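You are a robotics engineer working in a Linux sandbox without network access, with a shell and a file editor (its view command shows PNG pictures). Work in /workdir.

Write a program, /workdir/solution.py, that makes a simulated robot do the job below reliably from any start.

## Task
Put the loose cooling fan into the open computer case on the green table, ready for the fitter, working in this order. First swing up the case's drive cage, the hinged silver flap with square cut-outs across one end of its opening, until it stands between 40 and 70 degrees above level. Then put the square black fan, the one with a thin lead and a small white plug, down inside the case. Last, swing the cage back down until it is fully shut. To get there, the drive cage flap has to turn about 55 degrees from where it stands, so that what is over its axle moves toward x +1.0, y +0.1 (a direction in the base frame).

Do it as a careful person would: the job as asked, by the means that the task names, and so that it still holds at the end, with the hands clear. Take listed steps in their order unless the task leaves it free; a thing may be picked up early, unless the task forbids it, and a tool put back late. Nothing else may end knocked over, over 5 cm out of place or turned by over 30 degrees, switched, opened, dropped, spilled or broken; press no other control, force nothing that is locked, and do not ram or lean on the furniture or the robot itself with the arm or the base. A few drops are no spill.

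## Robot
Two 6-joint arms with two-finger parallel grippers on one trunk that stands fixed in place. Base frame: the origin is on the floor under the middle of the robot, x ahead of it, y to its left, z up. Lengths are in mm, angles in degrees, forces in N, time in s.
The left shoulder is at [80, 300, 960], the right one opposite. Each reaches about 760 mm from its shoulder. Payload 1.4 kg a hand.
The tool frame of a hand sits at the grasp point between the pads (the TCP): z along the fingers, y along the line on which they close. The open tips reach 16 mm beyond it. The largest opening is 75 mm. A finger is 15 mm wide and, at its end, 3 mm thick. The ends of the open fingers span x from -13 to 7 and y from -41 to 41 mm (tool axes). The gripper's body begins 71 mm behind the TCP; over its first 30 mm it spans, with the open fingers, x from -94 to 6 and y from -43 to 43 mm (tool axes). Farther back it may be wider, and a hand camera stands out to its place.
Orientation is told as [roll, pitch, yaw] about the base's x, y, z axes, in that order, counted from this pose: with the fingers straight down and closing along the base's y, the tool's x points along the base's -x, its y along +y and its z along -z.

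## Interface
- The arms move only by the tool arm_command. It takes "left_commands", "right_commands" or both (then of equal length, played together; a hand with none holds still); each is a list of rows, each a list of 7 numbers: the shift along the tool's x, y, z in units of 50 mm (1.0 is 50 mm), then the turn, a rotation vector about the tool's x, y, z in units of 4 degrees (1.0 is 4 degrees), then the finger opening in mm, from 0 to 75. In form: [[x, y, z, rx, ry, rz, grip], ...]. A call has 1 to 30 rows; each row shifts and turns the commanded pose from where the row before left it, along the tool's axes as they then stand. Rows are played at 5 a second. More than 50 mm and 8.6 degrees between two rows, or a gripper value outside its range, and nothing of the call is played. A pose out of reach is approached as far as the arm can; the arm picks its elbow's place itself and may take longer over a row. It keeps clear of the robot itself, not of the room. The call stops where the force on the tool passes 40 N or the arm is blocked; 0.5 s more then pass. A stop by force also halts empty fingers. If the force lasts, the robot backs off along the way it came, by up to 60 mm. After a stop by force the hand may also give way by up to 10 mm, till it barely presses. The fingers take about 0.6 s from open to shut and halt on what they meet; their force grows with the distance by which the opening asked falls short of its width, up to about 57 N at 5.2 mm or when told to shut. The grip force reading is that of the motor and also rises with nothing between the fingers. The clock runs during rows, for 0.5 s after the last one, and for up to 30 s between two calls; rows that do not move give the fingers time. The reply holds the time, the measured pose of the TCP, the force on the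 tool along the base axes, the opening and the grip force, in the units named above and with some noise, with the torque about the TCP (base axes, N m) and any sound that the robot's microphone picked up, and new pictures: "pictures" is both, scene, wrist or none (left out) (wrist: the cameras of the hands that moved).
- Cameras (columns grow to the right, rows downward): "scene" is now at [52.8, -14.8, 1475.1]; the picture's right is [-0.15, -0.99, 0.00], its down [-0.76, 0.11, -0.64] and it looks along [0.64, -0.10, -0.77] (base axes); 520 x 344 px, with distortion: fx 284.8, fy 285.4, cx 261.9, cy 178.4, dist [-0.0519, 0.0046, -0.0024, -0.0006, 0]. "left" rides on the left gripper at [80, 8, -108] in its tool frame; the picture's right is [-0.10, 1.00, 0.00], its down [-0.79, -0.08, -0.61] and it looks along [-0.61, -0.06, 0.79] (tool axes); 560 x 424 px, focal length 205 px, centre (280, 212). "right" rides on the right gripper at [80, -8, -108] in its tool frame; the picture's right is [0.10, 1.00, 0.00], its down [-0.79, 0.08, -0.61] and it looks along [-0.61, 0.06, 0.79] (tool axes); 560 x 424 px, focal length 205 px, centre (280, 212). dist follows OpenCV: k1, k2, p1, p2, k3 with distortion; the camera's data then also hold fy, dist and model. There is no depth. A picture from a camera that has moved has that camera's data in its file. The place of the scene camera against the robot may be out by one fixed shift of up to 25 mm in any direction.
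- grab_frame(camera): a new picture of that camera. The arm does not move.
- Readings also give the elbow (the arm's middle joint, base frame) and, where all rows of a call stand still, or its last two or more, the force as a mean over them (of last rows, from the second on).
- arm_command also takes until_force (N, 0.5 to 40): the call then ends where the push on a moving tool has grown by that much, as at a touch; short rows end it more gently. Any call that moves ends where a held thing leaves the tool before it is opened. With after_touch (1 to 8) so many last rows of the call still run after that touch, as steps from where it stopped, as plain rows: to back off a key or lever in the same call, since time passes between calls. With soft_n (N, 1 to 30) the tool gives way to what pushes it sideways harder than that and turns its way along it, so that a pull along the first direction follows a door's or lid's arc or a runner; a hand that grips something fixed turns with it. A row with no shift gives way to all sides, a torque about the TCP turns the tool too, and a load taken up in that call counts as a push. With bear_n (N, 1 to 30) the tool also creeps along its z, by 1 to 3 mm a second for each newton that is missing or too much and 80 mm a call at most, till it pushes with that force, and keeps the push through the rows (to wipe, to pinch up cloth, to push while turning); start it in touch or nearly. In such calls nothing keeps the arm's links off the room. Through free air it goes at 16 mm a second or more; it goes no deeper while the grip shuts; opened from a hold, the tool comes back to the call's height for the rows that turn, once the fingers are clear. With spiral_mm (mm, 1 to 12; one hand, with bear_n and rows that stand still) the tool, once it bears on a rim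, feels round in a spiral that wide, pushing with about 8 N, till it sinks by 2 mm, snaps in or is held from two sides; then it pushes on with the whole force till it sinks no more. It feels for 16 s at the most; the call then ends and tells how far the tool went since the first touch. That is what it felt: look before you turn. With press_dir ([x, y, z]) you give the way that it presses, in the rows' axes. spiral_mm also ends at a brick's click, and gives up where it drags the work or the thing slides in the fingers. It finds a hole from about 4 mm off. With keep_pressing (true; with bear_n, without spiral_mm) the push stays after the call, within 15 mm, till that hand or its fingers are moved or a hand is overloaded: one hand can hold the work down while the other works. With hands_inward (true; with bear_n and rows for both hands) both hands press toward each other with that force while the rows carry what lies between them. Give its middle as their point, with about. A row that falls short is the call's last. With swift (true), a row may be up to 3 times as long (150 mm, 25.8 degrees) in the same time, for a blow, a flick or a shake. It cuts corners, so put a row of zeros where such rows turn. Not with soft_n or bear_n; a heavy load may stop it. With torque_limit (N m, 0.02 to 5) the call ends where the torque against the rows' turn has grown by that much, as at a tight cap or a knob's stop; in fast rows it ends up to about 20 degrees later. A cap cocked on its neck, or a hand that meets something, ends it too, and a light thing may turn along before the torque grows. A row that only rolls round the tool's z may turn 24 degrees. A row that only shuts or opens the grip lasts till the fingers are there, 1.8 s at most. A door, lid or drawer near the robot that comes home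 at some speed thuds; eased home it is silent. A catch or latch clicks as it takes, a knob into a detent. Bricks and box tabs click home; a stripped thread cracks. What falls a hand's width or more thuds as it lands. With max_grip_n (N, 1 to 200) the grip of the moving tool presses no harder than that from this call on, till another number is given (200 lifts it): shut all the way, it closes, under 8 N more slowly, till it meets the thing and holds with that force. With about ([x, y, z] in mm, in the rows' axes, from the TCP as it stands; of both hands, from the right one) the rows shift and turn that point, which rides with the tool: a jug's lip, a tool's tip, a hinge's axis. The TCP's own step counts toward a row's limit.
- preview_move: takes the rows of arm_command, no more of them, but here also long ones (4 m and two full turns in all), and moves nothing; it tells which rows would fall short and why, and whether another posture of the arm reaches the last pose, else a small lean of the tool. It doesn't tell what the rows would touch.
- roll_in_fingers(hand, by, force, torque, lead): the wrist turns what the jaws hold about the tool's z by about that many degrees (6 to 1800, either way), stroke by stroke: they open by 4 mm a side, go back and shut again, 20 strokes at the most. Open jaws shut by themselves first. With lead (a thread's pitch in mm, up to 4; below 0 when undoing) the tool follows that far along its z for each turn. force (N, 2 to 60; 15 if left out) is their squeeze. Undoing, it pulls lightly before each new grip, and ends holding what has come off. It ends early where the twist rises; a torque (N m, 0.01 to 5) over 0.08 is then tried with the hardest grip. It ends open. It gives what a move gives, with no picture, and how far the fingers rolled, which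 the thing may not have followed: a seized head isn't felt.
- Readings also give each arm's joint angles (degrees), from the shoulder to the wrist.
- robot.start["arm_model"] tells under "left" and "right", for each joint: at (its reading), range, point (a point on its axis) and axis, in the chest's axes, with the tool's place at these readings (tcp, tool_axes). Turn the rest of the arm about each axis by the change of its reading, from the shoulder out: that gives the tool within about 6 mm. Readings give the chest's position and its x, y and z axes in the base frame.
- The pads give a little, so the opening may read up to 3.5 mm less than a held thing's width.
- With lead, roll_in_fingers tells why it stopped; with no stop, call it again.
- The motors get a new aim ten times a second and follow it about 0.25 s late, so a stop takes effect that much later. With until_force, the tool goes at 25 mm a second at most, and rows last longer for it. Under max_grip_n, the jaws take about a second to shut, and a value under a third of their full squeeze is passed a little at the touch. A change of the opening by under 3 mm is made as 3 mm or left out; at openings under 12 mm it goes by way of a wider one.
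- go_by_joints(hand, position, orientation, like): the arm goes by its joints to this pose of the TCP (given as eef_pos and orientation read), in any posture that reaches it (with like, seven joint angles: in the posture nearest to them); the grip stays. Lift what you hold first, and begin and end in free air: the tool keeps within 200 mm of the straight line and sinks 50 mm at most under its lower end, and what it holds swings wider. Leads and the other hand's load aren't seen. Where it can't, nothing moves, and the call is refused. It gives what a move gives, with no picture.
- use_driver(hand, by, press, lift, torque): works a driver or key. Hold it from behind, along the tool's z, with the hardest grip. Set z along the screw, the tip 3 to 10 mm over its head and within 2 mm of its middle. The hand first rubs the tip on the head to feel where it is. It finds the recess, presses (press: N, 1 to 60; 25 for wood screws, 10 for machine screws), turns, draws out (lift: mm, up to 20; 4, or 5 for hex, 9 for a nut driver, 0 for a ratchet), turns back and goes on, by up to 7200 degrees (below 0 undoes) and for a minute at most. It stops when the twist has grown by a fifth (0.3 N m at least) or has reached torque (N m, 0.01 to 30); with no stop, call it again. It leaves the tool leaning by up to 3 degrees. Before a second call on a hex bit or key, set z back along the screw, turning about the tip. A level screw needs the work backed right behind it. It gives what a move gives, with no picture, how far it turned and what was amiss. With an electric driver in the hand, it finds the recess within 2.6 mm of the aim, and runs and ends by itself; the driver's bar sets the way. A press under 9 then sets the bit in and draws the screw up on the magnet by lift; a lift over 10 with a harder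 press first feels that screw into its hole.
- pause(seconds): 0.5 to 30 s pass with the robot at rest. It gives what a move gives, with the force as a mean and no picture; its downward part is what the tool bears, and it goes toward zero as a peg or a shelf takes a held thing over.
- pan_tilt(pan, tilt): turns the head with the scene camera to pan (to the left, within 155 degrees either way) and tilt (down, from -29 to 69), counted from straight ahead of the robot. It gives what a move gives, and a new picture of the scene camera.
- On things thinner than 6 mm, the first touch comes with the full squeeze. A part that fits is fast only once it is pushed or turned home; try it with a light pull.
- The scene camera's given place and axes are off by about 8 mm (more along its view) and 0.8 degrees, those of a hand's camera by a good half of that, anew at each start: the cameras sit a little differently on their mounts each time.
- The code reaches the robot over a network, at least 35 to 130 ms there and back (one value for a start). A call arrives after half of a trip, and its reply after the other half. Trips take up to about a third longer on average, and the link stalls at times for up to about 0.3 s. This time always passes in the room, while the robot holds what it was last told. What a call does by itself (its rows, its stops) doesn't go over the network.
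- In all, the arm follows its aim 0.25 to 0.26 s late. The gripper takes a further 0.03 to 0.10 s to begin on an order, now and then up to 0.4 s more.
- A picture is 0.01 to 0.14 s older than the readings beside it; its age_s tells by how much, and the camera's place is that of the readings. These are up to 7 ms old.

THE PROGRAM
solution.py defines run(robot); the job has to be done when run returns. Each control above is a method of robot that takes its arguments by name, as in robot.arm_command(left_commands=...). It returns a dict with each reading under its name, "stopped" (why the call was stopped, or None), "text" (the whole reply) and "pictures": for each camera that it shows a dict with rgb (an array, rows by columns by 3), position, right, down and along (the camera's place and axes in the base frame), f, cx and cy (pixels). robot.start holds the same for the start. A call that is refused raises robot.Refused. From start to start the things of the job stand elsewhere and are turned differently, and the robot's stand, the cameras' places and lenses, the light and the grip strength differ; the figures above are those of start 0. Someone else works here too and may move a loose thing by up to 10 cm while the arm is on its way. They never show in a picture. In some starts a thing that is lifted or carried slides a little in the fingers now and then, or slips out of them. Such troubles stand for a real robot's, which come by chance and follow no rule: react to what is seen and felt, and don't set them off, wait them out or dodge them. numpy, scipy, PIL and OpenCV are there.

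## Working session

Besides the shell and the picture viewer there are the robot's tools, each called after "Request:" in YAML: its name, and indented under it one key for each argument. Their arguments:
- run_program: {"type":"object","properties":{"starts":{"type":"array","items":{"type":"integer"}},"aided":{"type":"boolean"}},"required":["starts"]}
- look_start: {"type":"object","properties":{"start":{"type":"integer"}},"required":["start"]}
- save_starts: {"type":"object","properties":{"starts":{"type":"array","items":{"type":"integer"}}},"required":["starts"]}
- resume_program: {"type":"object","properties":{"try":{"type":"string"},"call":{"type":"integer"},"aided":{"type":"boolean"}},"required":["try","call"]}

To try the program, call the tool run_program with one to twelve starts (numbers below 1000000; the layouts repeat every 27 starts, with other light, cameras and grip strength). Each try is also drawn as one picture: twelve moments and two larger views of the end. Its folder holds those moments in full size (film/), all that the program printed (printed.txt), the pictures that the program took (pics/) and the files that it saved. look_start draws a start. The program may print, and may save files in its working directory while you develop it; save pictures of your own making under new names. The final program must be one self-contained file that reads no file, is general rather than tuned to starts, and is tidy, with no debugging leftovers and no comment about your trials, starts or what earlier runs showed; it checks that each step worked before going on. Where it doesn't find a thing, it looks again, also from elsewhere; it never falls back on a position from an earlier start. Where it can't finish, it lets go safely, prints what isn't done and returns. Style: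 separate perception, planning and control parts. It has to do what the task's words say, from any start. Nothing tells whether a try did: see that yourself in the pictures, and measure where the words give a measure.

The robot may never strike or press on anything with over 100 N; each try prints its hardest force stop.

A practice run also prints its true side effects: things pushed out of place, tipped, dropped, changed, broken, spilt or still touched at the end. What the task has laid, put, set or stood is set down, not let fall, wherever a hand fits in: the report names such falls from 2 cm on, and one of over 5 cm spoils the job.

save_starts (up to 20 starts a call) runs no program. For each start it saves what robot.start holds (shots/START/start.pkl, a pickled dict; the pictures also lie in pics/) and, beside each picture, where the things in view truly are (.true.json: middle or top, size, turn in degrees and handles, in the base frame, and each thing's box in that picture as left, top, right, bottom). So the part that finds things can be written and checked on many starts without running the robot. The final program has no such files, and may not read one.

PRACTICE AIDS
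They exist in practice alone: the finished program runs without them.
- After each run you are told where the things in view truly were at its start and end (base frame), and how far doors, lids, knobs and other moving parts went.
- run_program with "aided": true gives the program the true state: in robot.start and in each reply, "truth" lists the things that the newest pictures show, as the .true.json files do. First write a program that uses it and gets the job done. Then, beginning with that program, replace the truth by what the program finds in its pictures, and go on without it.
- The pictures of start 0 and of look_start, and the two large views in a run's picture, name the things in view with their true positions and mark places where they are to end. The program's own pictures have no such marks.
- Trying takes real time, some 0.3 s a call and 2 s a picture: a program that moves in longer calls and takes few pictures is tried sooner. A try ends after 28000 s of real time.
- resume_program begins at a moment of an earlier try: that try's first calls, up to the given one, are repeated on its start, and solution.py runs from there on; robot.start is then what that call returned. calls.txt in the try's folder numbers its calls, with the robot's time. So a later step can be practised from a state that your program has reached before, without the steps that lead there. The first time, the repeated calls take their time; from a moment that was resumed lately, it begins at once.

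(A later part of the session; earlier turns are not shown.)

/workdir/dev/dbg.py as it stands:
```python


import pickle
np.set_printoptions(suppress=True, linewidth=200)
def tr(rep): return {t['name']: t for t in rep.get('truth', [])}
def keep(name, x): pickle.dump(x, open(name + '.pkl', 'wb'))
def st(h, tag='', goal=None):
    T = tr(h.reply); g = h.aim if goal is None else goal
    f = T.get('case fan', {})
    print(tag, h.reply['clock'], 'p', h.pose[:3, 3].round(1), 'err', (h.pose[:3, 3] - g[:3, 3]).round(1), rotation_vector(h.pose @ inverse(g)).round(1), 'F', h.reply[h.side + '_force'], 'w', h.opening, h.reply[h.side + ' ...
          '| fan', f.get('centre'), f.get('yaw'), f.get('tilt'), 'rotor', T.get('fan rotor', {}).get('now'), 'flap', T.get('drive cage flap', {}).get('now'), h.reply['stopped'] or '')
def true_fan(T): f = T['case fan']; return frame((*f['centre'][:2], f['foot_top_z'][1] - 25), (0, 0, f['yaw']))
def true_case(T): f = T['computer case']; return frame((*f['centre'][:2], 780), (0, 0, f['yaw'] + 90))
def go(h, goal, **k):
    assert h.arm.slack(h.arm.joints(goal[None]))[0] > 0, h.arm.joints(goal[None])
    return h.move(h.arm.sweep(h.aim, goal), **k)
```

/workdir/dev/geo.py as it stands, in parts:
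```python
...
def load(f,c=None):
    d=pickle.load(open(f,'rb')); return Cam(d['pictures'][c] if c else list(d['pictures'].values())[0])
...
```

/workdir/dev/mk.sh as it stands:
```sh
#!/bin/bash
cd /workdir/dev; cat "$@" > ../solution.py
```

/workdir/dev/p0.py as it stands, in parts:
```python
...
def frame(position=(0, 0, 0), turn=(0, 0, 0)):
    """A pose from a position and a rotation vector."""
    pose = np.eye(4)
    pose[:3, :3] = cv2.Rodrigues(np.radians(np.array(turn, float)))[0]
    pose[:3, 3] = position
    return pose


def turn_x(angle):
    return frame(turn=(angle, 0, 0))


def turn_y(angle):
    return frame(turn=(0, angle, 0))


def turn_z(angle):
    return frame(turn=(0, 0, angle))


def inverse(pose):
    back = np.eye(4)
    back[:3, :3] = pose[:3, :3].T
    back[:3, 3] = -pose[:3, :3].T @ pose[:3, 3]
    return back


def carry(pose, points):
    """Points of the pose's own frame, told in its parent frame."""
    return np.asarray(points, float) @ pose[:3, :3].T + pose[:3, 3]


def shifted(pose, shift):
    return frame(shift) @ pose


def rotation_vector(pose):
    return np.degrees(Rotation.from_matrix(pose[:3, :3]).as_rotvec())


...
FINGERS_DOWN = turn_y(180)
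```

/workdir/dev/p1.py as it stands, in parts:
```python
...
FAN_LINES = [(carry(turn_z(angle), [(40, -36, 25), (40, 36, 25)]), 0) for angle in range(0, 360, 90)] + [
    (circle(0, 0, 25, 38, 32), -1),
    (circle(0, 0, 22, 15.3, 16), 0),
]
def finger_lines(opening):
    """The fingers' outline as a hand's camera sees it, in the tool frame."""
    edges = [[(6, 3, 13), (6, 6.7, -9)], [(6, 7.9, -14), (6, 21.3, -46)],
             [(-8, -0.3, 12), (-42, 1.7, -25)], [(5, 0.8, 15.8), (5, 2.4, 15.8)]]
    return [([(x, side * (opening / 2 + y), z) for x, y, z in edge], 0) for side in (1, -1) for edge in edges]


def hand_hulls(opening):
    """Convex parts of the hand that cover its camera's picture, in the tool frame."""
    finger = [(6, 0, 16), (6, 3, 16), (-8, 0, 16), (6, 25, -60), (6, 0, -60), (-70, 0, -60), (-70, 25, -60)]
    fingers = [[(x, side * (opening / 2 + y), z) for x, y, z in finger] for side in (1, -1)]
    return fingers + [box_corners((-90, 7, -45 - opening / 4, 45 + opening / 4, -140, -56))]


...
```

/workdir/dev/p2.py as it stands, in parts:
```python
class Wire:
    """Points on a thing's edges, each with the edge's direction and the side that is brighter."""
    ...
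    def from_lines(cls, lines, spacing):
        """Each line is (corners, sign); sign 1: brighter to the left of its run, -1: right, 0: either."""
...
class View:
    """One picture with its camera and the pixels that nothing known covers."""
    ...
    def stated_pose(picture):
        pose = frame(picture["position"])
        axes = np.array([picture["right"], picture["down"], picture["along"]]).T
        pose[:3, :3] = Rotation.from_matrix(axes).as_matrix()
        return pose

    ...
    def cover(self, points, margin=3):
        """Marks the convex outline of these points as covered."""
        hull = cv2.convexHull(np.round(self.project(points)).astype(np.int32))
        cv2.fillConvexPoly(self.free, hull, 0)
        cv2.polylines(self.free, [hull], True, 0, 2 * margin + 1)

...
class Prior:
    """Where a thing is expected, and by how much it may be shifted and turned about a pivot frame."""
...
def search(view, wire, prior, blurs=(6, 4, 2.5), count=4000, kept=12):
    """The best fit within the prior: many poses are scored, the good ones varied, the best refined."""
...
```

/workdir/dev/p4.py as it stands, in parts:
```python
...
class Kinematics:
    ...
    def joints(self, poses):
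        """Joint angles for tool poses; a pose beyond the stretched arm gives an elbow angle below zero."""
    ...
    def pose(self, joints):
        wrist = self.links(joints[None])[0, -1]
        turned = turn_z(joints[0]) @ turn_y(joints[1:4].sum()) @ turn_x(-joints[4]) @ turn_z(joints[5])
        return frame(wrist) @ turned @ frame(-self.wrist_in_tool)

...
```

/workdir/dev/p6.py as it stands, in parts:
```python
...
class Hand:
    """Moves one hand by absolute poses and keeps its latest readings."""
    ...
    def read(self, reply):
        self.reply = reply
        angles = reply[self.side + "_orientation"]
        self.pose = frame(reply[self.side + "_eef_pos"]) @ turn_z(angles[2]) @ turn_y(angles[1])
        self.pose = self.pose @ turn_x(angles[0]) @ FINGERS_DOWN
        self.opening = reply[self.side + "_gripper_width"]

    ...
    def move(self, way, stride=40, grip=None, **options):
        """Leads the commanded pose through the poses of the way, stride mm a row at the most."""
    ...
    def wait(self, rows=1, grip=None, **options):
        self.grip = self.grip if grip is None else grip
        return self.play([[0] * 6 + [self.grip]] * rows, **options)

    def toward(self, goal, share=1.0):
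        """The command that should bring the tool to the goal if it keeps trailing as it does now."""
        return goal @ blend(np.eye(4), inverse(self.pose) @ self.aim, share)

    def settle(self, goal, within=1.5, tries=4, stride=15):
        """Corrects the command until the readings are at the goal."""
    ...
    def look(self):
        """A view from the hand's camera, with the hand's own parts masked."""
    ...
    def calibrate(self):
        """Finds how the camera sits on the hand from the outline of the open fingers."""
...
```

```bash
cd /workdir; ls runs; ls runs/008*/ runs/008*/pics | head -100; cat runs/008*/printed.txt; cat dev/show.py dev/zoom.py dev/geo.py dev/casefit.py; cat shots/15/pics/000_scene.true.json | head -c 5000
```

```text
002_start1
004_start15
005_start15
006_start15
007_start15
008_start15
runs/008_start15/:
calls.txt
film
film.png
pics
printed.txt
solution.py

runs/008_start15/pics:
000_left.json
000_left.png
000_right.json
000_right.png
000_scene.json
000_scene.png
001_right.json
001_right.png
006_right.json
006_right.png
009_right.json
009_right.png
014_right.json
014_right.png
015_right.json
015_right.png
016_right.json
016_right.png
017_right.json
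017_right.png
018_right.json
018_right.png
020_right.json
020_right.png
021_right.json
021_right.png
022_right.json
022_right.png
023_right.json
023_right.png
024_right.json
024_right.png
025_right.json
025_right.png
025_scene.json
025_scene.png
026_right.json
026_right.png
026_scene.json
026_scene.png
027_right.json
027_right.png
027_scene.json
027_scene.png
028_right.json
028_right.png
028_scene.json
028_scene.png
calib right 0.8695049856679078 [-8.8  2.4  2.2]
fit 147.14147455881022 189 [ 1.   4.1  0.7 -1.6  0.1  0.8]
fit 128.0258863024245 166 [ 1.6  1.8  1.4 -0.2  0.3  0.3]
above 13.5 p [ 509.8 -244.5  826.3] err [-0.2 -0.4 -0.7] [-0.   0.1  0.1] F [-6.8, -0.7, 1.4] w 23.8 0.2 | fan [490.0, -212.0, 792.0] 120.0 0 rotor 0.0 flap -0.0 
d3 14.3 p [ 510.3 -243.9  825.1] err [0.3 0.2 4.1] [0.  0.  0.2] F [-1.4, -1.0, 1.5] w 23.8 0.2 | fan [490.0, -212.0, 792.0] 120.0 0 rotor 0.0 flap -0.0 
d0 15.1 p [ 509.7 -244.3  821.8] err [-0.3 -0.2  0.8] [0.1 0.2 0.2] F [-2.2, -0.4, 2.0] w 23.8 0.1 | fan [490.0, -212.0, 792.0] 120.0 0 rotor 0.0 flap -0.0 
d-3 15.8 p [ 510.3 -243.8  820. ] err [ 0.3  0.3 -1. ] [0.  0.  0.2] F [8.1, 0.5, 3.8] w 23.8 0.1 | fan [490.0, -212.0, 792.0] 120.0 0 rotor 0.0 flap -0.0 
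d-6 16.6 p [ 510.3 -243.9  819.7] err [ 0.3  0.2 -1.3] [0.  0.  0.2] F [3.9, 0.4, 5.2] w 23.8 0.1 | fan [490.0, -212.0, 792.0] 120.0 0 rotor 0.0 flap -0.0 
d-9 17.3 p [ 510.3 -243.9  819.5] err [ 0.3  0.2 -1.5] [0.  0.  0.2] F [6.6, 1.0, 6.0] w 23.8 0.1 | fan [490.0, -212.0, 792.0] 120.0 0 rotor 0.0 flap -0.0 
d-12 18.1 p [ 510.4 -243.7  819.4] err [ 0.4  0.4 -1.6] [0.  0.  0.2] F [9.5, 1.7, 6.9] w 23.8 0.0 | fan [490.0, -212.0, 792.0] 120.0 0 rotor 0.0 flap -0.0 
d-15 18.9 p [ 510.4 -243.7  819.3] err [ 0.4  0.4 -1.7] [0.  0.  0.2] F [9.4, 1.4, 8.5] w 23.8 0.0 | fan [490.0, -212.0, 792.0] 120.0 0 rotor 0.0 flap -0.0 
d-18 19.6 p [ 510.4 -243.7  819.1] err [ 0.4  0.4 -1.9] [ 0.1 -0.   0.2] F [9.5, 0.2, 10.5] w 23.8 0.0 | fan [490.0, -212.0, 792.0] 120.0 0 rotor 0.0 flap -0.0 
d-21 20.4 p [ 510.3 -243.7  818.9] err [ 0.3  0.4 -2.1] [ 0.1 -0.2  0.2] F [8.4, 0.7, 10.8] w 23.8 0.0 | fan [490.0, -212.0, 792.0] 120.0 0 rotor 0.0 flap -0.0 
shut 22.1 p [ 509.6 -242.1  818.8] err [-0.4  2.  -2.2] [-0.  -0.1  0. ] F [5.3, 1.1, 9.8] w 1.6 52.9 | fan [489.0, -209.0, 793.0] 120.0 0 rotor -3.2 flap -0.0 
up 23.9 p [ 505.6 -243.2  847.3] err [-4.4  0.9 26.3] [-0.3  1.5  0. ] F [-1.5, 0.2, -2.1] w 1.6 53.4 | fan [485.0, -210.0, 819.0] 120.0 1 rotor -3.2 flap -0.0 
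up 25.3 p [ 506.9 -242.5  898.4] err [-3.1  1.6 77.4] [-0.4  0.6  0.1] F [10.1, 1.2, 1.0] w 1.6 53.0 | fan [487.0, -210.0, 870.0] 120.0 1 rotor -3.2 flap -0.0 
high 28.7 p [ 556.8 -247.8 1105.8] err [ -3.2   2.2 -24.2] [-0.5  1.7  0.7] F [4.9, 1.8, 2.4] w 1.6 52.8 | fan [577.0, -207.0, 1098.0] 91.0 68 rotor -2.9 flap -0.0 
{'name': 'fan plug', 'centre': [666.0, -265.0, 980.0], 'size': [8.0, 5.0, 13.0], 'yaw': -153.0, 'tilt': 19, 'foot_top_z': [972.0, 987.0]} {'name': 'fan lead', 'centre': [642.0, -250.0, 1077.0], 'corners': [[664.0, -265.0, 986.0], [664.0, -265.0, 986.0], [634.0, -231.0, 1135.0], [601.0, -240.0, 1132.0]], 'top_z': 1142.0}
high 31.2 p [ 556.7 -249.2 1105.7] err [ -3.3   0.8 -24.3] [-0.5  1.7  0.6] F [3.6, 0.6, 0.6] w 1.6 52.9 | fan [577.0, -208.0, 1098.0] 91.0 68 rotor -2.9 flap -0.0 
{'name': 'fan plug', 'centre': [635.0, -249.0, 965.0], 'size': [8.0, 5.0, 13.0], 'yaw': -150.0, 'tilt': 8, 'foot_top_z': [958.0, 972.0]} {'name': 'fan lead', 'centre': [629.0, -244.0, 1067.0], 'corners': [[620.0, -256.0, 1016.0], [642.0, -239.0, 1088.0], [638.0, -231.0, 1119.0], [601.0, -242.0, 1132.0]], 'top_z': 1141.0}
import sys,pickle,cv2,numpy as np
def img(f):
    if f.endswith('.pkl'):
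        d=pickle.load(open(f,'rb')); return [p['rgb'][:,:,::-1] for p in d['pictures'].values()][0]
    return cv2.imread(f)
sc=float(sys.argv[1]); nc=int(sys.argv[2]); ims=[]
for f in sys.argv[3:]:
    im=img(f); c=np.zeros((424,560,3),np.uint8); c[:im.shape[0],:im.shape[1]]=im[:424,:560]
    c=cv2.resize(c,None,fx=sc,fy=sc,interpolation=cv2.INTER_CUBIC); cv2.putText(c,'/'.join(f.split('/')[-3:]),(5,15),0,0.5,(0,255,255),1); ims.append(c)
while len(ims)%nc: ims.append(ims[0]*0)
cv2.imwrite('/workdir/dev/a.png',np.vstack([np.hstack(ims[i:i+nc]) for i in range(0,len(ims),nc)]))
import sys,pickle,cv2,numpy as np
def zoom(im,x0,y0,x1,y1,k,gam=1.0,st=10):
    c=cv2.resize(im[y0:y1,x0:x1],None,fx=k,fy=k,interpolation=cv2.INTER_CUBIC); c=(255*(c/255.)**gam).astype(np.uint8); o=c.copy()
    for x in range((x0//st+1)*st,x1,st):
        X=int((x-x0+0.5)*k); cv2.line(o,(X,0),(X,c.shape[0]),(0,255,255),1)
        if x%(2*st)==0: cv2.putText(c,str(x),(X-12,12),0,0.4,(0,255,255),1)
    for y in range((y0//st+1)*st,y1,st):
        Y=int((y-y0+0.5)*k); cv2.line(o,(0,Y),(c.shape[1],Y),(0,255,255),1)
        if y%(2*st)==0: cv2.putText(c,str(y),(0,Y+4),0,0.4,(0,255,255),1)
    return cv2.addWeighted(c,0.85,o,0.15,0)
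def img(f,c=None):
    d=pickle.load(open(f,'rb')); return (d['pictures'][c] if c else list(d['pictures'].values())[0])['rgb'][:,:,::-1].copy()
import pickle,sys,cv2,json; sys.path.insert(0,'/workdir/dev')
from kin import *
from scipy.optimize import least_squares
class Cam:
    def __init__(s,p):
        s.C=np.array(p['position'],float); R=np.array([p['right'],p['down'],p['along']]).T; u,_,vt=np.linalg.svd(R); s.R=u@vt
        s.f=np.array([p['f'],p.get('fy',p['f'])]); s.c=np.array([p['cx'],p['cy']]); s.d=np.array(p.get('dist',np.zeros(5))); s.rgb=p['rgb']
    def pr(s,X,C=None,R=None):
        x=(np.asarray(X,float)-(s.C if C is None else C))@(s.R if R is None else R); z=np.maximum(x[...,2],1); a,b=x[...,0]/z,x[...,1]/z
        r2=np.minimum(a*a+b*b,4); k=1+s.d[0]*r2+s.d[1]*r2*r2
        return np.stack([a*k+2*s.d[2]*a*b+s.d[3]*(r2+2*a*a),b*k+s.d[2]*(r2+2*b*b)+2*s.d[3]*a*b],-1)*s.f+s.c
    def ray(s,uv):
        K=np.array([[s.f[0],0,s.c[0]],[0,s.f[1],s.c[1]],[0,0,1]])
        n=cv2.undistortPoints(np.array(uv,float).reshape(-1,1,2),K,s.d).reshape(-1,2)
        return np.c_[n,np.ones(len(n))]@s.R.T
    def hit(s,uv,z):
        d=s.ray(uv); return s.C+d*((z-s.C[2])/d[:,2])[:,None]
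    def to_frame(s,o,Rf):
        s.C=Rf.T@(s.C-o); s.R=Rf.T@s.R; return s
def load(f,c=None):
    d=pickle.load(open(f,'rb')); return Cam(d['pictures'][c] if c else list(d['pictures'].values())[0])
def truth(s):
    T={}
    for c in ['scene','right','left']:
        for t in json.load(open(f'/workdir/shots/{s}/pics/000_{c}.true.json'))['things']: T.setdefault(t['name'],t)
    return T
def caseframe(T):
    c=T['computer case']; f=T['drive cage flap']
    return np.array([*c['centre'][:2],0.]),rot([0,0,1],c['yaw']+90)
def rect(cam,z,ur=(220,-220),vr=(220,-220),res=2.5):
    u=np.linspace(*ur,int(abs(ur[0]-ur[1])*res)+1); v=np.linspace(*vr,int(abs(vr[0]-vr[1])*res)+1)
    U,V=np.meshgrid(u,v,indexing='ij'); m=cam.pr(np.stack([U,V,U*0+z],-1)).astype(np.float32)
    return cv2.remap(cam.rgb[:,:,::-1].copy(),m[...,0],m[...,1],cv2.INTER_CUBIC)
def grid(im,ur=(220,-220),vr=(220,-220),res=2.5,st=20):
    im=im.copy(); o=im.copy()
    for u in range(-400,401,st):
        y=int(round((ur[0]-u)*res)); cv2.line(o,(0,y),(im.shape[1],y),(0,255,255),1); cv2.putText(im,str(u),(2,y-2),0,0.4,(0,255,255),1)
        x=int(round((vr[0]-u)*res)); cv2.line(o,(x,0),(x,im.shape[0]),(0,255,255),1); cv2.putText(im,str(u),(x+2,12),0,0.35,(0,255,255),1)
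    return cv2.addWeighted(im,0.8,o,0.2,0)
import pickle,sys,glob
exec(open('p0.py').read()); exec(open('p2.py').read())
from kin import ori2R
def rect_line(u0,u1,v0,v1,z): return [(u0,v0,z),(u1,v0,z),(u1,v1,z),(u0,v1,z),(u0,v0,z)]
D=dict(ri=-169,ro=-184,zr=938,vri=-165,vro=-181,vrs=-186.5,zs=941,vli=154,vlo=175,vls=186.5,pv=79,pu=-44,pz=930,ou=42,oz=936,fu=23,fz=930,fzt=936,
 c1a=111,c1b=149,c1c=36,c1d=72,c2a=108,c2c=-30,c2d=6,c3a=69,c3c=-100,c3d=-63,c4c=-160,c4d=-130,front=195)
def lines(D):
    d=type('d',(),D); z=d.zr-780; 
    L=[([(d.ri,d.vri,z),(d.ri,d.pv,z)],1),([(d.ro,d.vlo,z),(d.ro,d.vro,z)],1),([(20,d.vri,z),(d.ri,d.vri,z)],1),
       ([(d.ro,d.vro,z),(165,d.vro,z)],1),([(d.ro,d.vrs,d.zs-780),(180,d.vrs,d.zs-780)],0),([(d.pu,d.vli,z),(d.ou,d.vli,z)],1),([(165,d.vlo,z),(d.ro,d.vlo,z)],1),([(d.ro,d.vls,d.zs-780),(180,d.vls,d.zs-780)],0),
       ([(d.ri,d.pv,d.pz-780),(d.pu,d.pv,d.pz-780),(d.pu,d.vli,d.pz-780)],1),([(d.ou,d.vli,d.oz-780),(d.ou,108,d.oz-780)],1),
       ([(d.fu,90,d.fz-780),(d.fu,-160,d.fz-780)],1)]
    for a,c,e in ((d.c1a,d.c1c,d.c1d),(d.c2a,d.c2c,d.c2d),(d.c3a,d.c3c,d.c3d),(d.c3a,d.c4c,d.c4d)): L.append((rect_line(a,d.c1b,c,e,d.fzt-780),-1))
    return L
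def wview(f):
    d=pickle.load(open(f,'rb')); side,pic=list(d['pictures'].items())[0]; v=View(pic)
    if side!='scene':
        m={'left':[(150,290),(215,215),(235,185),(243,190),(243,300),(345,280),(338,185),(345,178),(430,245),(465,292),(425,424),(190,424)],'right':[(125,310),(205,220),(230,190),(235,195),(222,295),(328,320),(328,205),(337,198),(425,305),(380,424),(170,424)]}[side]
        cv2.fillPoly(v.free,[np.array(m)],0); cv2.polylines(v.free,[np.array(m)],True,0,9)
    return v
def draw(v,wire,pose,k=2):
    im=cv2.resize(v.rgb[:,:,::-1],None,fx=k,fy=k,interpolation=cv2.INTER_CUBIC); px,_=v.outline(wire,pose); n,fo,st,sh=find_edges(v,wire,pose,2)
    for p,s,f_,h in zip(px,st,fo,sh):
        if h: cv2.circle(im,tuple(np.round((p+0.5)*k-0.5).astype(int)),1,(0,255,0) if s>0.5 and abs(f_)<1.2 else (0,0,255),-1)
    return im
R='/workdir/runs/'
FILES=[R+'004_start15/'+n+'.pkl' for n in ('c1','c2','c3','c4')]+[R+'005_start15/'+n+'.pkl' for n in ('k1','k2')]+[R+f'006_start15/v{i}.pkl' for i in (0,1,2,3,5,6,7,8,9)]
if __name__=='__main__':
    W=Wire.from_lines(lines(D),6); C=frame((635,81.5,780)); ims=[];P={}
    for f in FILES:
        v=wview(f); pr=Prior(C,frame(v.pose[:3,3]),12,2.5); ft=search(v,W,pr); P[f]=ft.pose
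        print(f[-10:],round(ft.hits),ft.shown,np.round(pr.state_of(ft.pose)*pr.spread,1)); ims.append(draw(v,W,ft.pose,1))
    pickle.dump(P,open('poses.pkl','wb'))
    ims=[cv2.resize(i,None,fx=0.8,fy=0.8,interpolation=cv2.INTER_AREA) for i in ims+[ims[0]*0]]
    cv2.imwrite('a.png',np.vstack([np.hstack(ims[i:i+4]) for i in range(0,16,4)]))
{"time_s": 0.0, "things": [{"name": "drive cage flap", "centre": [725.0, 61.0, 932.0], "handles": [[658.0, -4.0, 934.0]], "moves": "turns", "axis": [0.0, 1.0, 0.0], "pivot": [786.0, 46.0, 937.0], "now": -0.0, "shut_open": [0.0, 95.0], "box": [197, 107, 291, 144]}, {"name": "case fan", "centre": [490.0, -212.0, 792.0], "size": [80.0, 80.0, 25.0], "yaw": 120.0, "tilt": 0, "foot_top_z": [780.0, 805.0], "box": [318, 196, 360, 233]}, {"name": "computer case", "centre": [635.0, 82.0, 860.0], "size": [373.0, 390.0, 161.0], "yaw": -90.0, "tilt": 0, "foot_top_z": [780.0, 941.0], "box": [149, 98, 309, 233]}, {"name": "fan rotor", "centre": [490.0, -212.0, 794.0], "moves": "turns", "axis": [0.0, 0.0, 1.0], "pivot": [490.0, -212.0, 780.0], "now": 0.0, "shut_open": [0.0, 360.0], "box": [326, 202, 353, 223]}, {"name": "fan plug", "centre": [520.0, -304.0, 783.0], "size": [8.0, 5.0, 13.0], "yaw": -180.0, "tilt": 89, "foot_top_z": [780.0, 785.0]}, {"name": "power supply fan rotor", "centre": [469.0, 204.0, 883.0], "moves": "turns", "axis": [1.0, 0.0, 0.0], "pivot": [454.0, 204.0, 883.0], "now": 0.0, "shut_open": [0.0, 360.0], "box": [166, 202, 193, 216]}, {"name": "fan lead", "centre": [551.0, -233.0, 781.0], "corners": [[520.0, -297.0, 783.0], [590.0, -210.0, 781.0], [576.0, -192.0, 781.0], [513.0, -262.0, 781.0]], "top_z": 783.0, "box": [325, 188, 364, 209]}, {"name": "kitchen scale tare button", "centre": [494.0, 365.0, 799.0], "handles": [[494.0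, 365.0, 801.0]], "moves": "slides", "axis": [0.0, 0.0, -1.0], "now": -0.0, "shut_open": [0.0, 2.0]}, {"name": "card slot cover", "centre": [462.0, -28.0, 841.0], "size": [16.0, 15.0, 92.0], "yaw": -90.0, "tilt": 0, "foot_top_z": [795.0, 887.0], "box": [271, 211, 277, 225]}, {"name": "kitchen scale", "centre": [580.0, 420.0, 789.0], "size": [170.0, 220.0, 18.0], "yaw": -90.0, "tilt": 0, "foot_top_z": [780.0, 798.0], "box": [81, 164, 156, 226]}, {"name": "pass stamp", "centre": [730.0, -230.0, 815.0], "size": [44.0, 26.0, 70.0], "yaw": -100.0, "tilt": 0, "foot_top_z": [780.0, 850.0], "box": [324, 138, 339, 158]}, {"name": "dust brush", "centre": [727.0, -410.0, 786.0], "size": [175.0, 40.0, 12.0], "yaw": -180.0, "tilt": 0, "foot_top_z": [780.0, 792.0], "box": [373, 135, 394, 171]}, {"name": "processor fan rotor", "centre": [564.0, 61.0, 844.0], "moves": "turns", "axis": [0.0, 0.0, 1.0], "pivot": [564.0, 61.0, 830.0], "now": -0.0, "shut_open": [0.0, 360.0], "box": [227, 172, 253, 191]}, {"name": "top grey drawer cabinet drawer", "centre": [578.0, -430.0, 537.0], "handles": [[420.0, -430.0, 552.0]], "moves": "slides", "axis": [-1.0, 0.0, 0.0], "now": 0.0, "shut_open": [0.0, 315.0], "box": [352, 251, 427, 272]}, {"name": "low-profile memory module", "centre": [637.0, 62.0, 805.0], "size": [133.0, 3.0, 18.0], "yaw": -90.0, "tilt": 0, "foot_top_z": [796.0, 814.0], "box": [219, 171, 263, 175]}, {"name": "graphics card", "centre": [742.0, -542.0, 787.0], "size": [15.0, 156.0, 85.0], "yaw": -180.0, "tilt": 89, "foot_top_z": [779.0, 796.0]}]}
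```

View /workdir/dev/a.png

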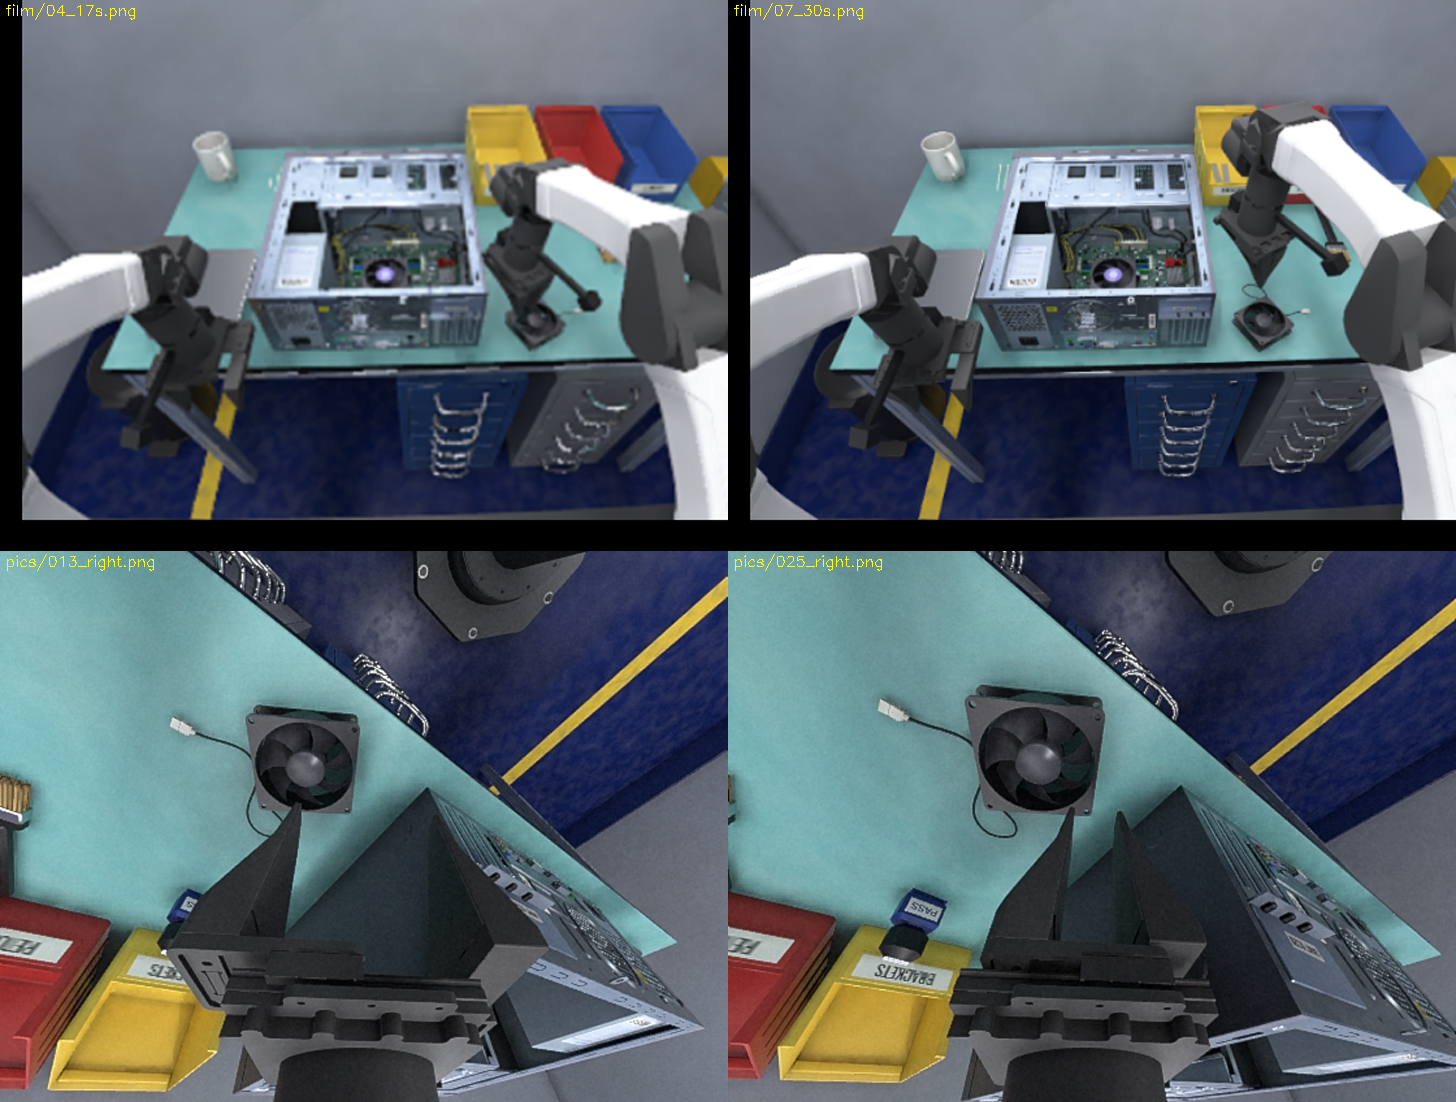

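```bash
cd /workdir/runs/008_start15/pics; python3 /workdir/dev/show.py 1.2 3 009_right.png 017_right.png 023_right.png 024_right.png 026_right.png 028_right.png 025_scene.png 026_scene.png 028_scene.png
```

```text
(no output)
```

View /workdir/dev/a.png

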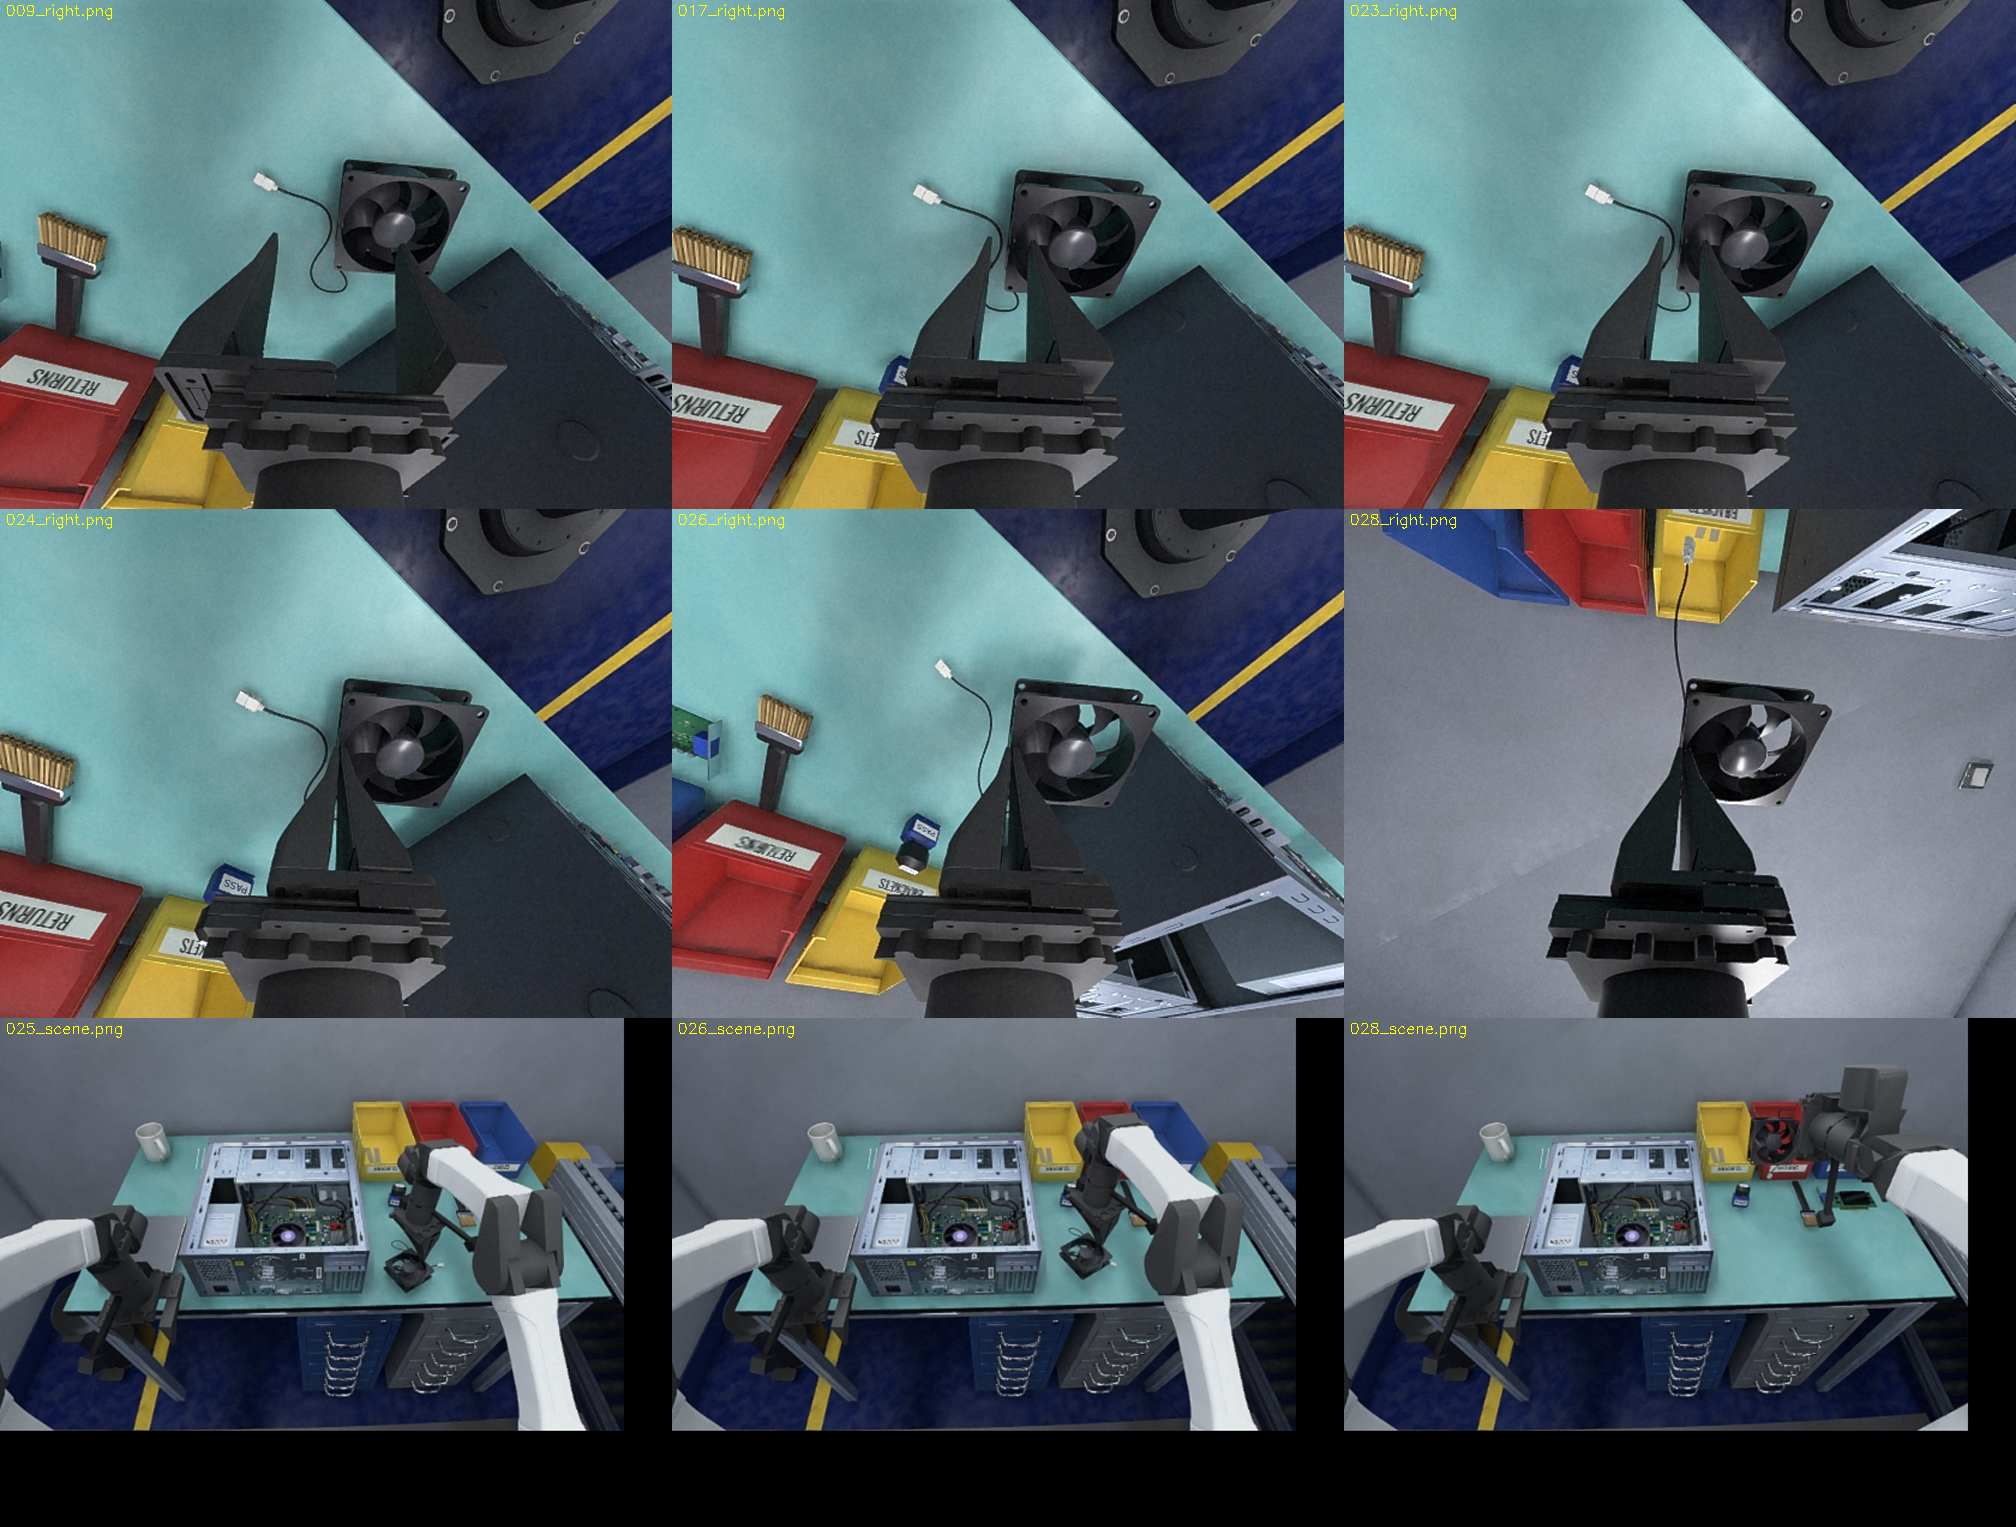

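```bash
cd /workdir/dev; cat > lib.py <<'EOF'
import json,pickle,sys,glob,os,time
D='/workdir/dev/'
def load_parts(names,g):
    for n in names: exec(compile(open(D+n).read(),D+n,'exec'),g)
def pic(path):
    import cv2
    j=json.load(open(path[:-4]+'.json')); j['rgb']=cv2.imread(path)[:,:,::-1].copy(); return j
EOF
cat /workdir/runs/008_start15/pics/024_right.json; head -30 /workdir/runs/008_start15/calls.txt | cut -c1-200
cat > t3.py <<'EOF'
from lib import *
load_parts(['p0.py','p1.py','p2.py'],globals())
np.set_printoptions(suppress=True,precision=1)
S=pickle.load(open('/workdir/shots/15/start.pkl','rb'))
a=S['right_orientation']; T=frame(S['right_eef_pos'])@turn_z(a[2])@turn_y(a[1])@turn_x(a[0])@FINGERS_DOWN
M=inverse(T)@View.stated_pose(S['pictures']['right'])
R='/workdir/runs/008_start15/pics/'
v=View(pic(R+'001_right.png'),M); f=search(v,Wire.from_lines(finger_lines(75),2),Prior(np.eye(4),M,(4,4,6),0.4),blurs=(4,2.5,1.5),kept=8); print(f.share,f.pose)
M=inverse(f.pose)@M
FW=Wire.from_lines(FAN_LINES,3); ims=[]
for n,op in (('014',24),('017',24),('023',24),('024',2),('026',2),('028',2)):
    v=View(pic(R+n+'_right.png'),M)
    for h in hand_hulls(op): v.cover(h)
    best=None
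    for r in (0,180):
        G=frame((0,-39,25))@FINGERS_DOWN@turn_z(r)@frame((0,0,-16)); P=inverse(G)
        ft=search(v,FW,Prior(P,P,4,3))
        if best is None or ft.hits>best[0].hits: best=ft,r
    ft,r=best; tip=carry(inverse(ft.pose),(0,0,16)); print(n,r,ft.hits,ft.shown,'tip in fan',tip,rotation_vector(ft.pose@frame((0,-39,25))@FINGERS_DOWN@turn_z(r)))
    im=cv2.resize(v.rgb[120:290,220:420,::-1],None,fx=3.4,fy=3.4,interpolation=cv2.INTER_CUBIC); im=(255*(im/255.)**0.55).astype(np.uint8); ims.append(im)
cv2.imwrite('a.png',np.vstack([np.hstack(ims[:3]),np.hstack(ims[3:])]))
EOF
python3 t3.py
```

```text
{"position": [446.1, -286.2, 928.0], "right": [-0.5972, 0.8018, -0.0221], "down": [0.6383, 0.4918, 0.5923], "along": [0.4857, 0.3396, -0.8054], "f": 205.4, "cx": 280.0, "cy": 212.0, "age_s": 0.024}1 0.8 s arm_command
2 2.3 s arm_command
3 4.4 s arm_command
4 5.2 s arm_command
5 5.9 s arm_command
6 8.0 s arm_command
7 8.8 s arm_command
8 9.5 s arm_command
9 11.8 s arm_command
10 12.8 s arm_command
11 13.5 s arm_command
12 14.3 s arm_command
13 15.1 s arm_command
14 15.8 s arm_command
15 16.6 s arm_command
16 17.3 s arm_command
17 18.1 s arm_command
18 18.9 s arm_command
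19 19.6 s arm_command
20 20.4 s arm_command
21 22.1 s arm_command
22 23.9 s arm_command
23 25.3 s arm_command
24 28.7 s arm_command
25 31.2 s arm_command
0.8687633625620742 [[ 1.  -0.  -0.  -8.9]
 [ 0.   1.   0.   2.5]
 [ 0.  -0.   1.   2.4]
 [ 0.   0.   0.   1. ]]
014 0 127.10874059670286 161 tip in fan [ -0.5 -39.3  28.1] [0.5 0.2 0.1]
017 0 125.28523992223819 160 tip in fan [ -0.4 -39.3  23.3] [0.2 0.1 0.2]
023 0 126.00998084895589 160 tip in fan [ -0.4 -39.3  23.1] [0.2 0.3 0.1]
024 0 115.6477127036882 146 tip in fan [ -0.1 -38.8  22.5] [0.3 0.3 0.3]
026 0 79.56734046290131 150 tip in fan [  8.4 -36.2  17. ] [ 1.6 -4.7  1.6]
028 0 56.680441086349504 155 tip in fan [  5.9 -41.6  22.3] [ 1.9 -4.9  0.1]
```

View /workdir/dev/a.png

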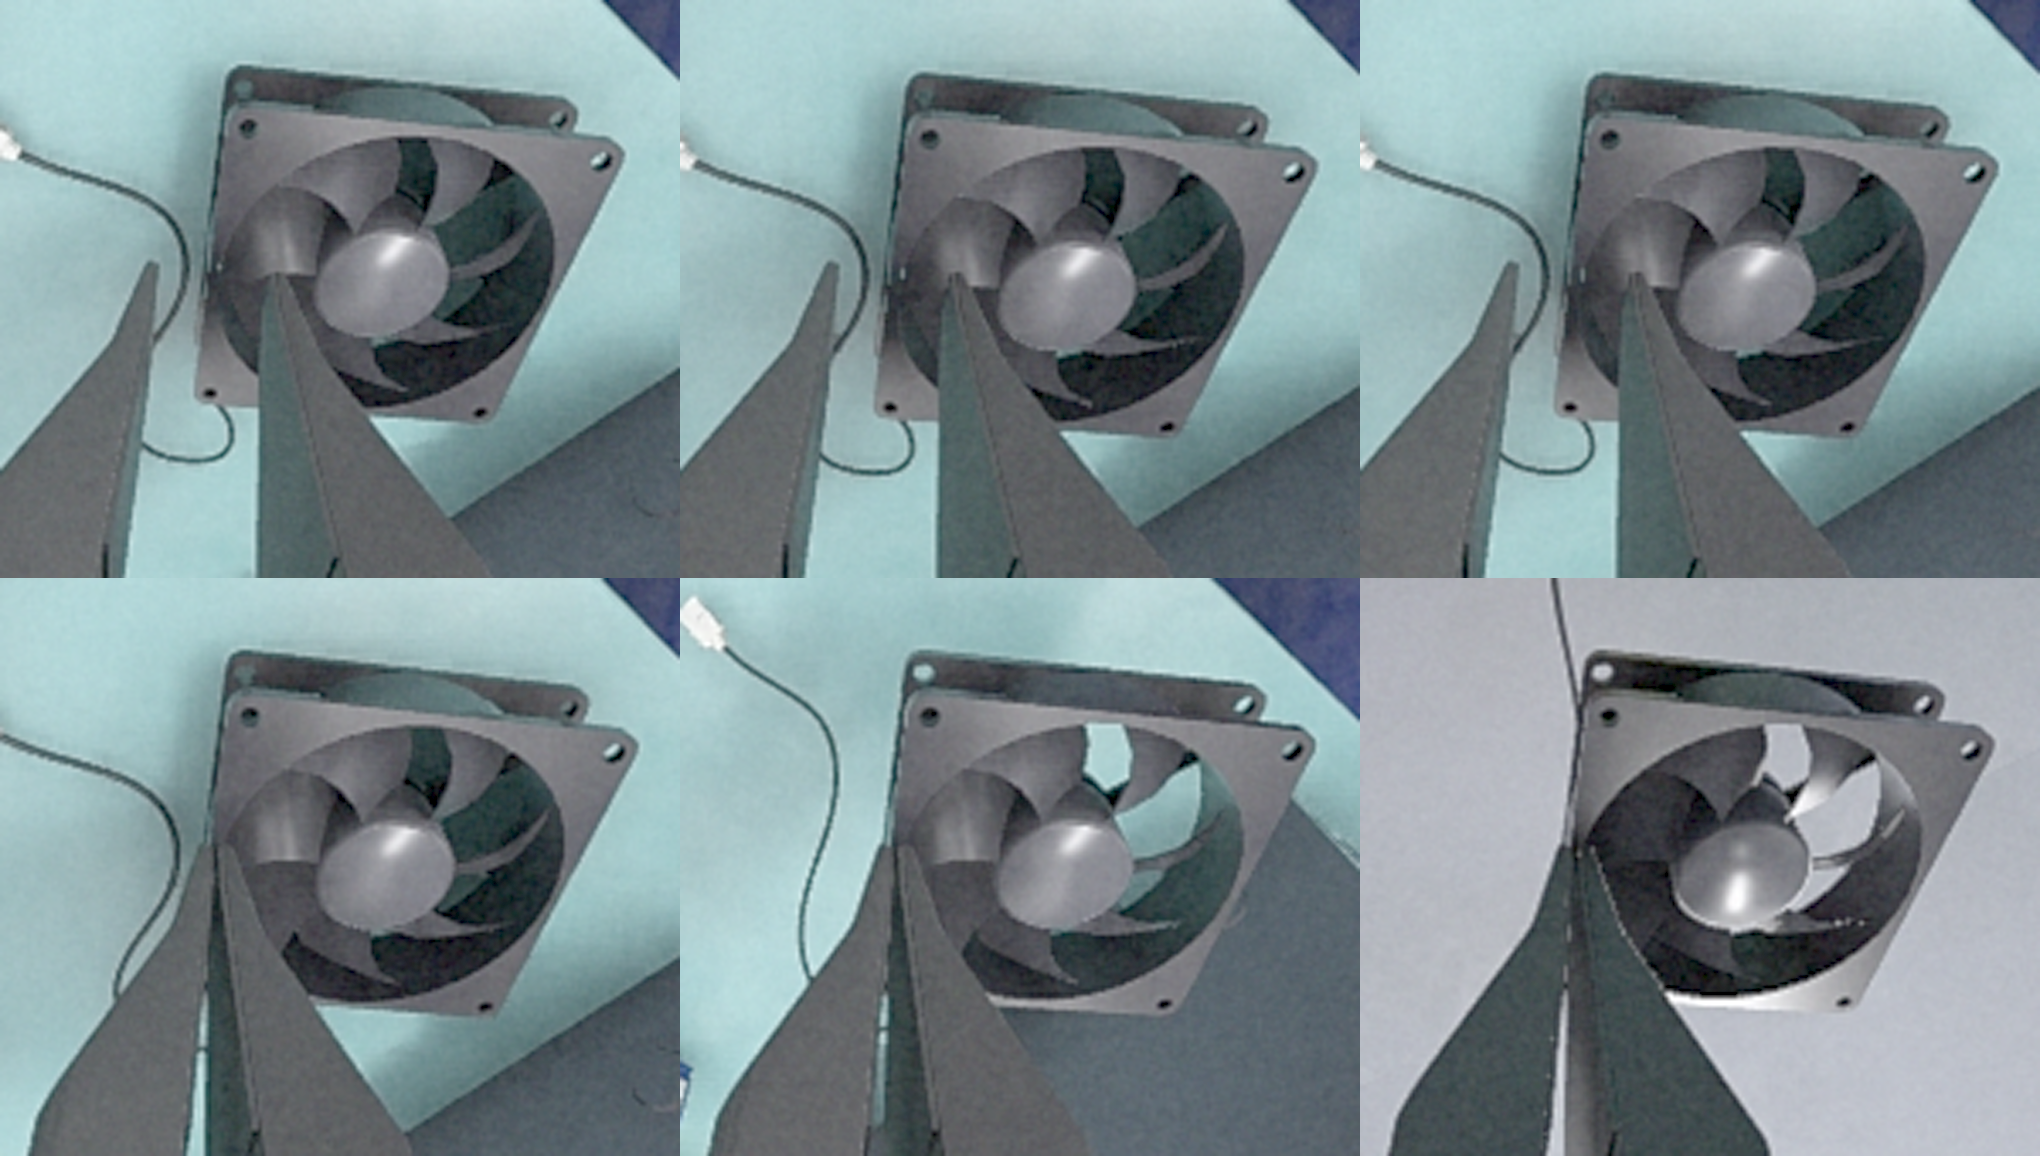

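```bash
cd /workdir/dev; cat > e5.py <<'EOF'
def run(robot):
    R = Hand(robot, 'right'); fan = true_fan(tr(robot.start)); FW = Wire.from_lines(FAN_LINES, 3)
    R.calibrate()
    R.move([shifted(R.pose, (0, 0, 40))])
    best = None
    for k in range(4):
        for roll in (0, 180):
            G = turn_z(90 * k) @ frame((0, -39, 25)) @ FINGERS_DOWN @ turn_z(roll) @ frame((0, 0, -16))
            j = R.arm.joints((fan @ G)[None]); c = abs(j[0, 5]) + (fan @ G)[1, 3]
            if best is None or c < best[0]: best = c, G, k
    G = best[1]; K = turn_z(90 * best[2])
    go(R, shifted(fan @ G, (0, 0, 70)), grip=75)
    for hgt in (70, 25):
        R.settle(shifted(fan @ G, (0, 0, hgt))); v = R.look(); pr = Prior(fan, frame(v.pose[:3, 3]), 12, 2.5); ft = search(v, FW, pr); fan = ft.pose
    R.wait(3, grip=0)
    # closed tips, probe at points of the rotor; tool orientation kept
    for (x, y) in ((0, -28), (6, -28), (12, -26), (-6, -28), (27, 0), (27, 7), (27, -7), (27, 14), (0, 0)):
        g = fan @ K @ frame((x, y + 39, 0)) @ inverse(K) @ G
        R.move([R.toward(shifted(g, (0, 0, 8)))], 15); R.settle(shifted(g, (0, 0, 6)))
        for d in range(3):
            R.move([shifted(R.aim, (0, 0, -9))], 3, pictures='wrist' if d == 2 else 'none'); st(R, f'{x},{y} d{d}', g)
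        R.move([shifted(R.aim, (0, 0, 35))], 10)
EOF
./mk.sh p0.py p1.py p2.py p4.py p6.py dbg.py e5.py
```

```text
(no output)
```

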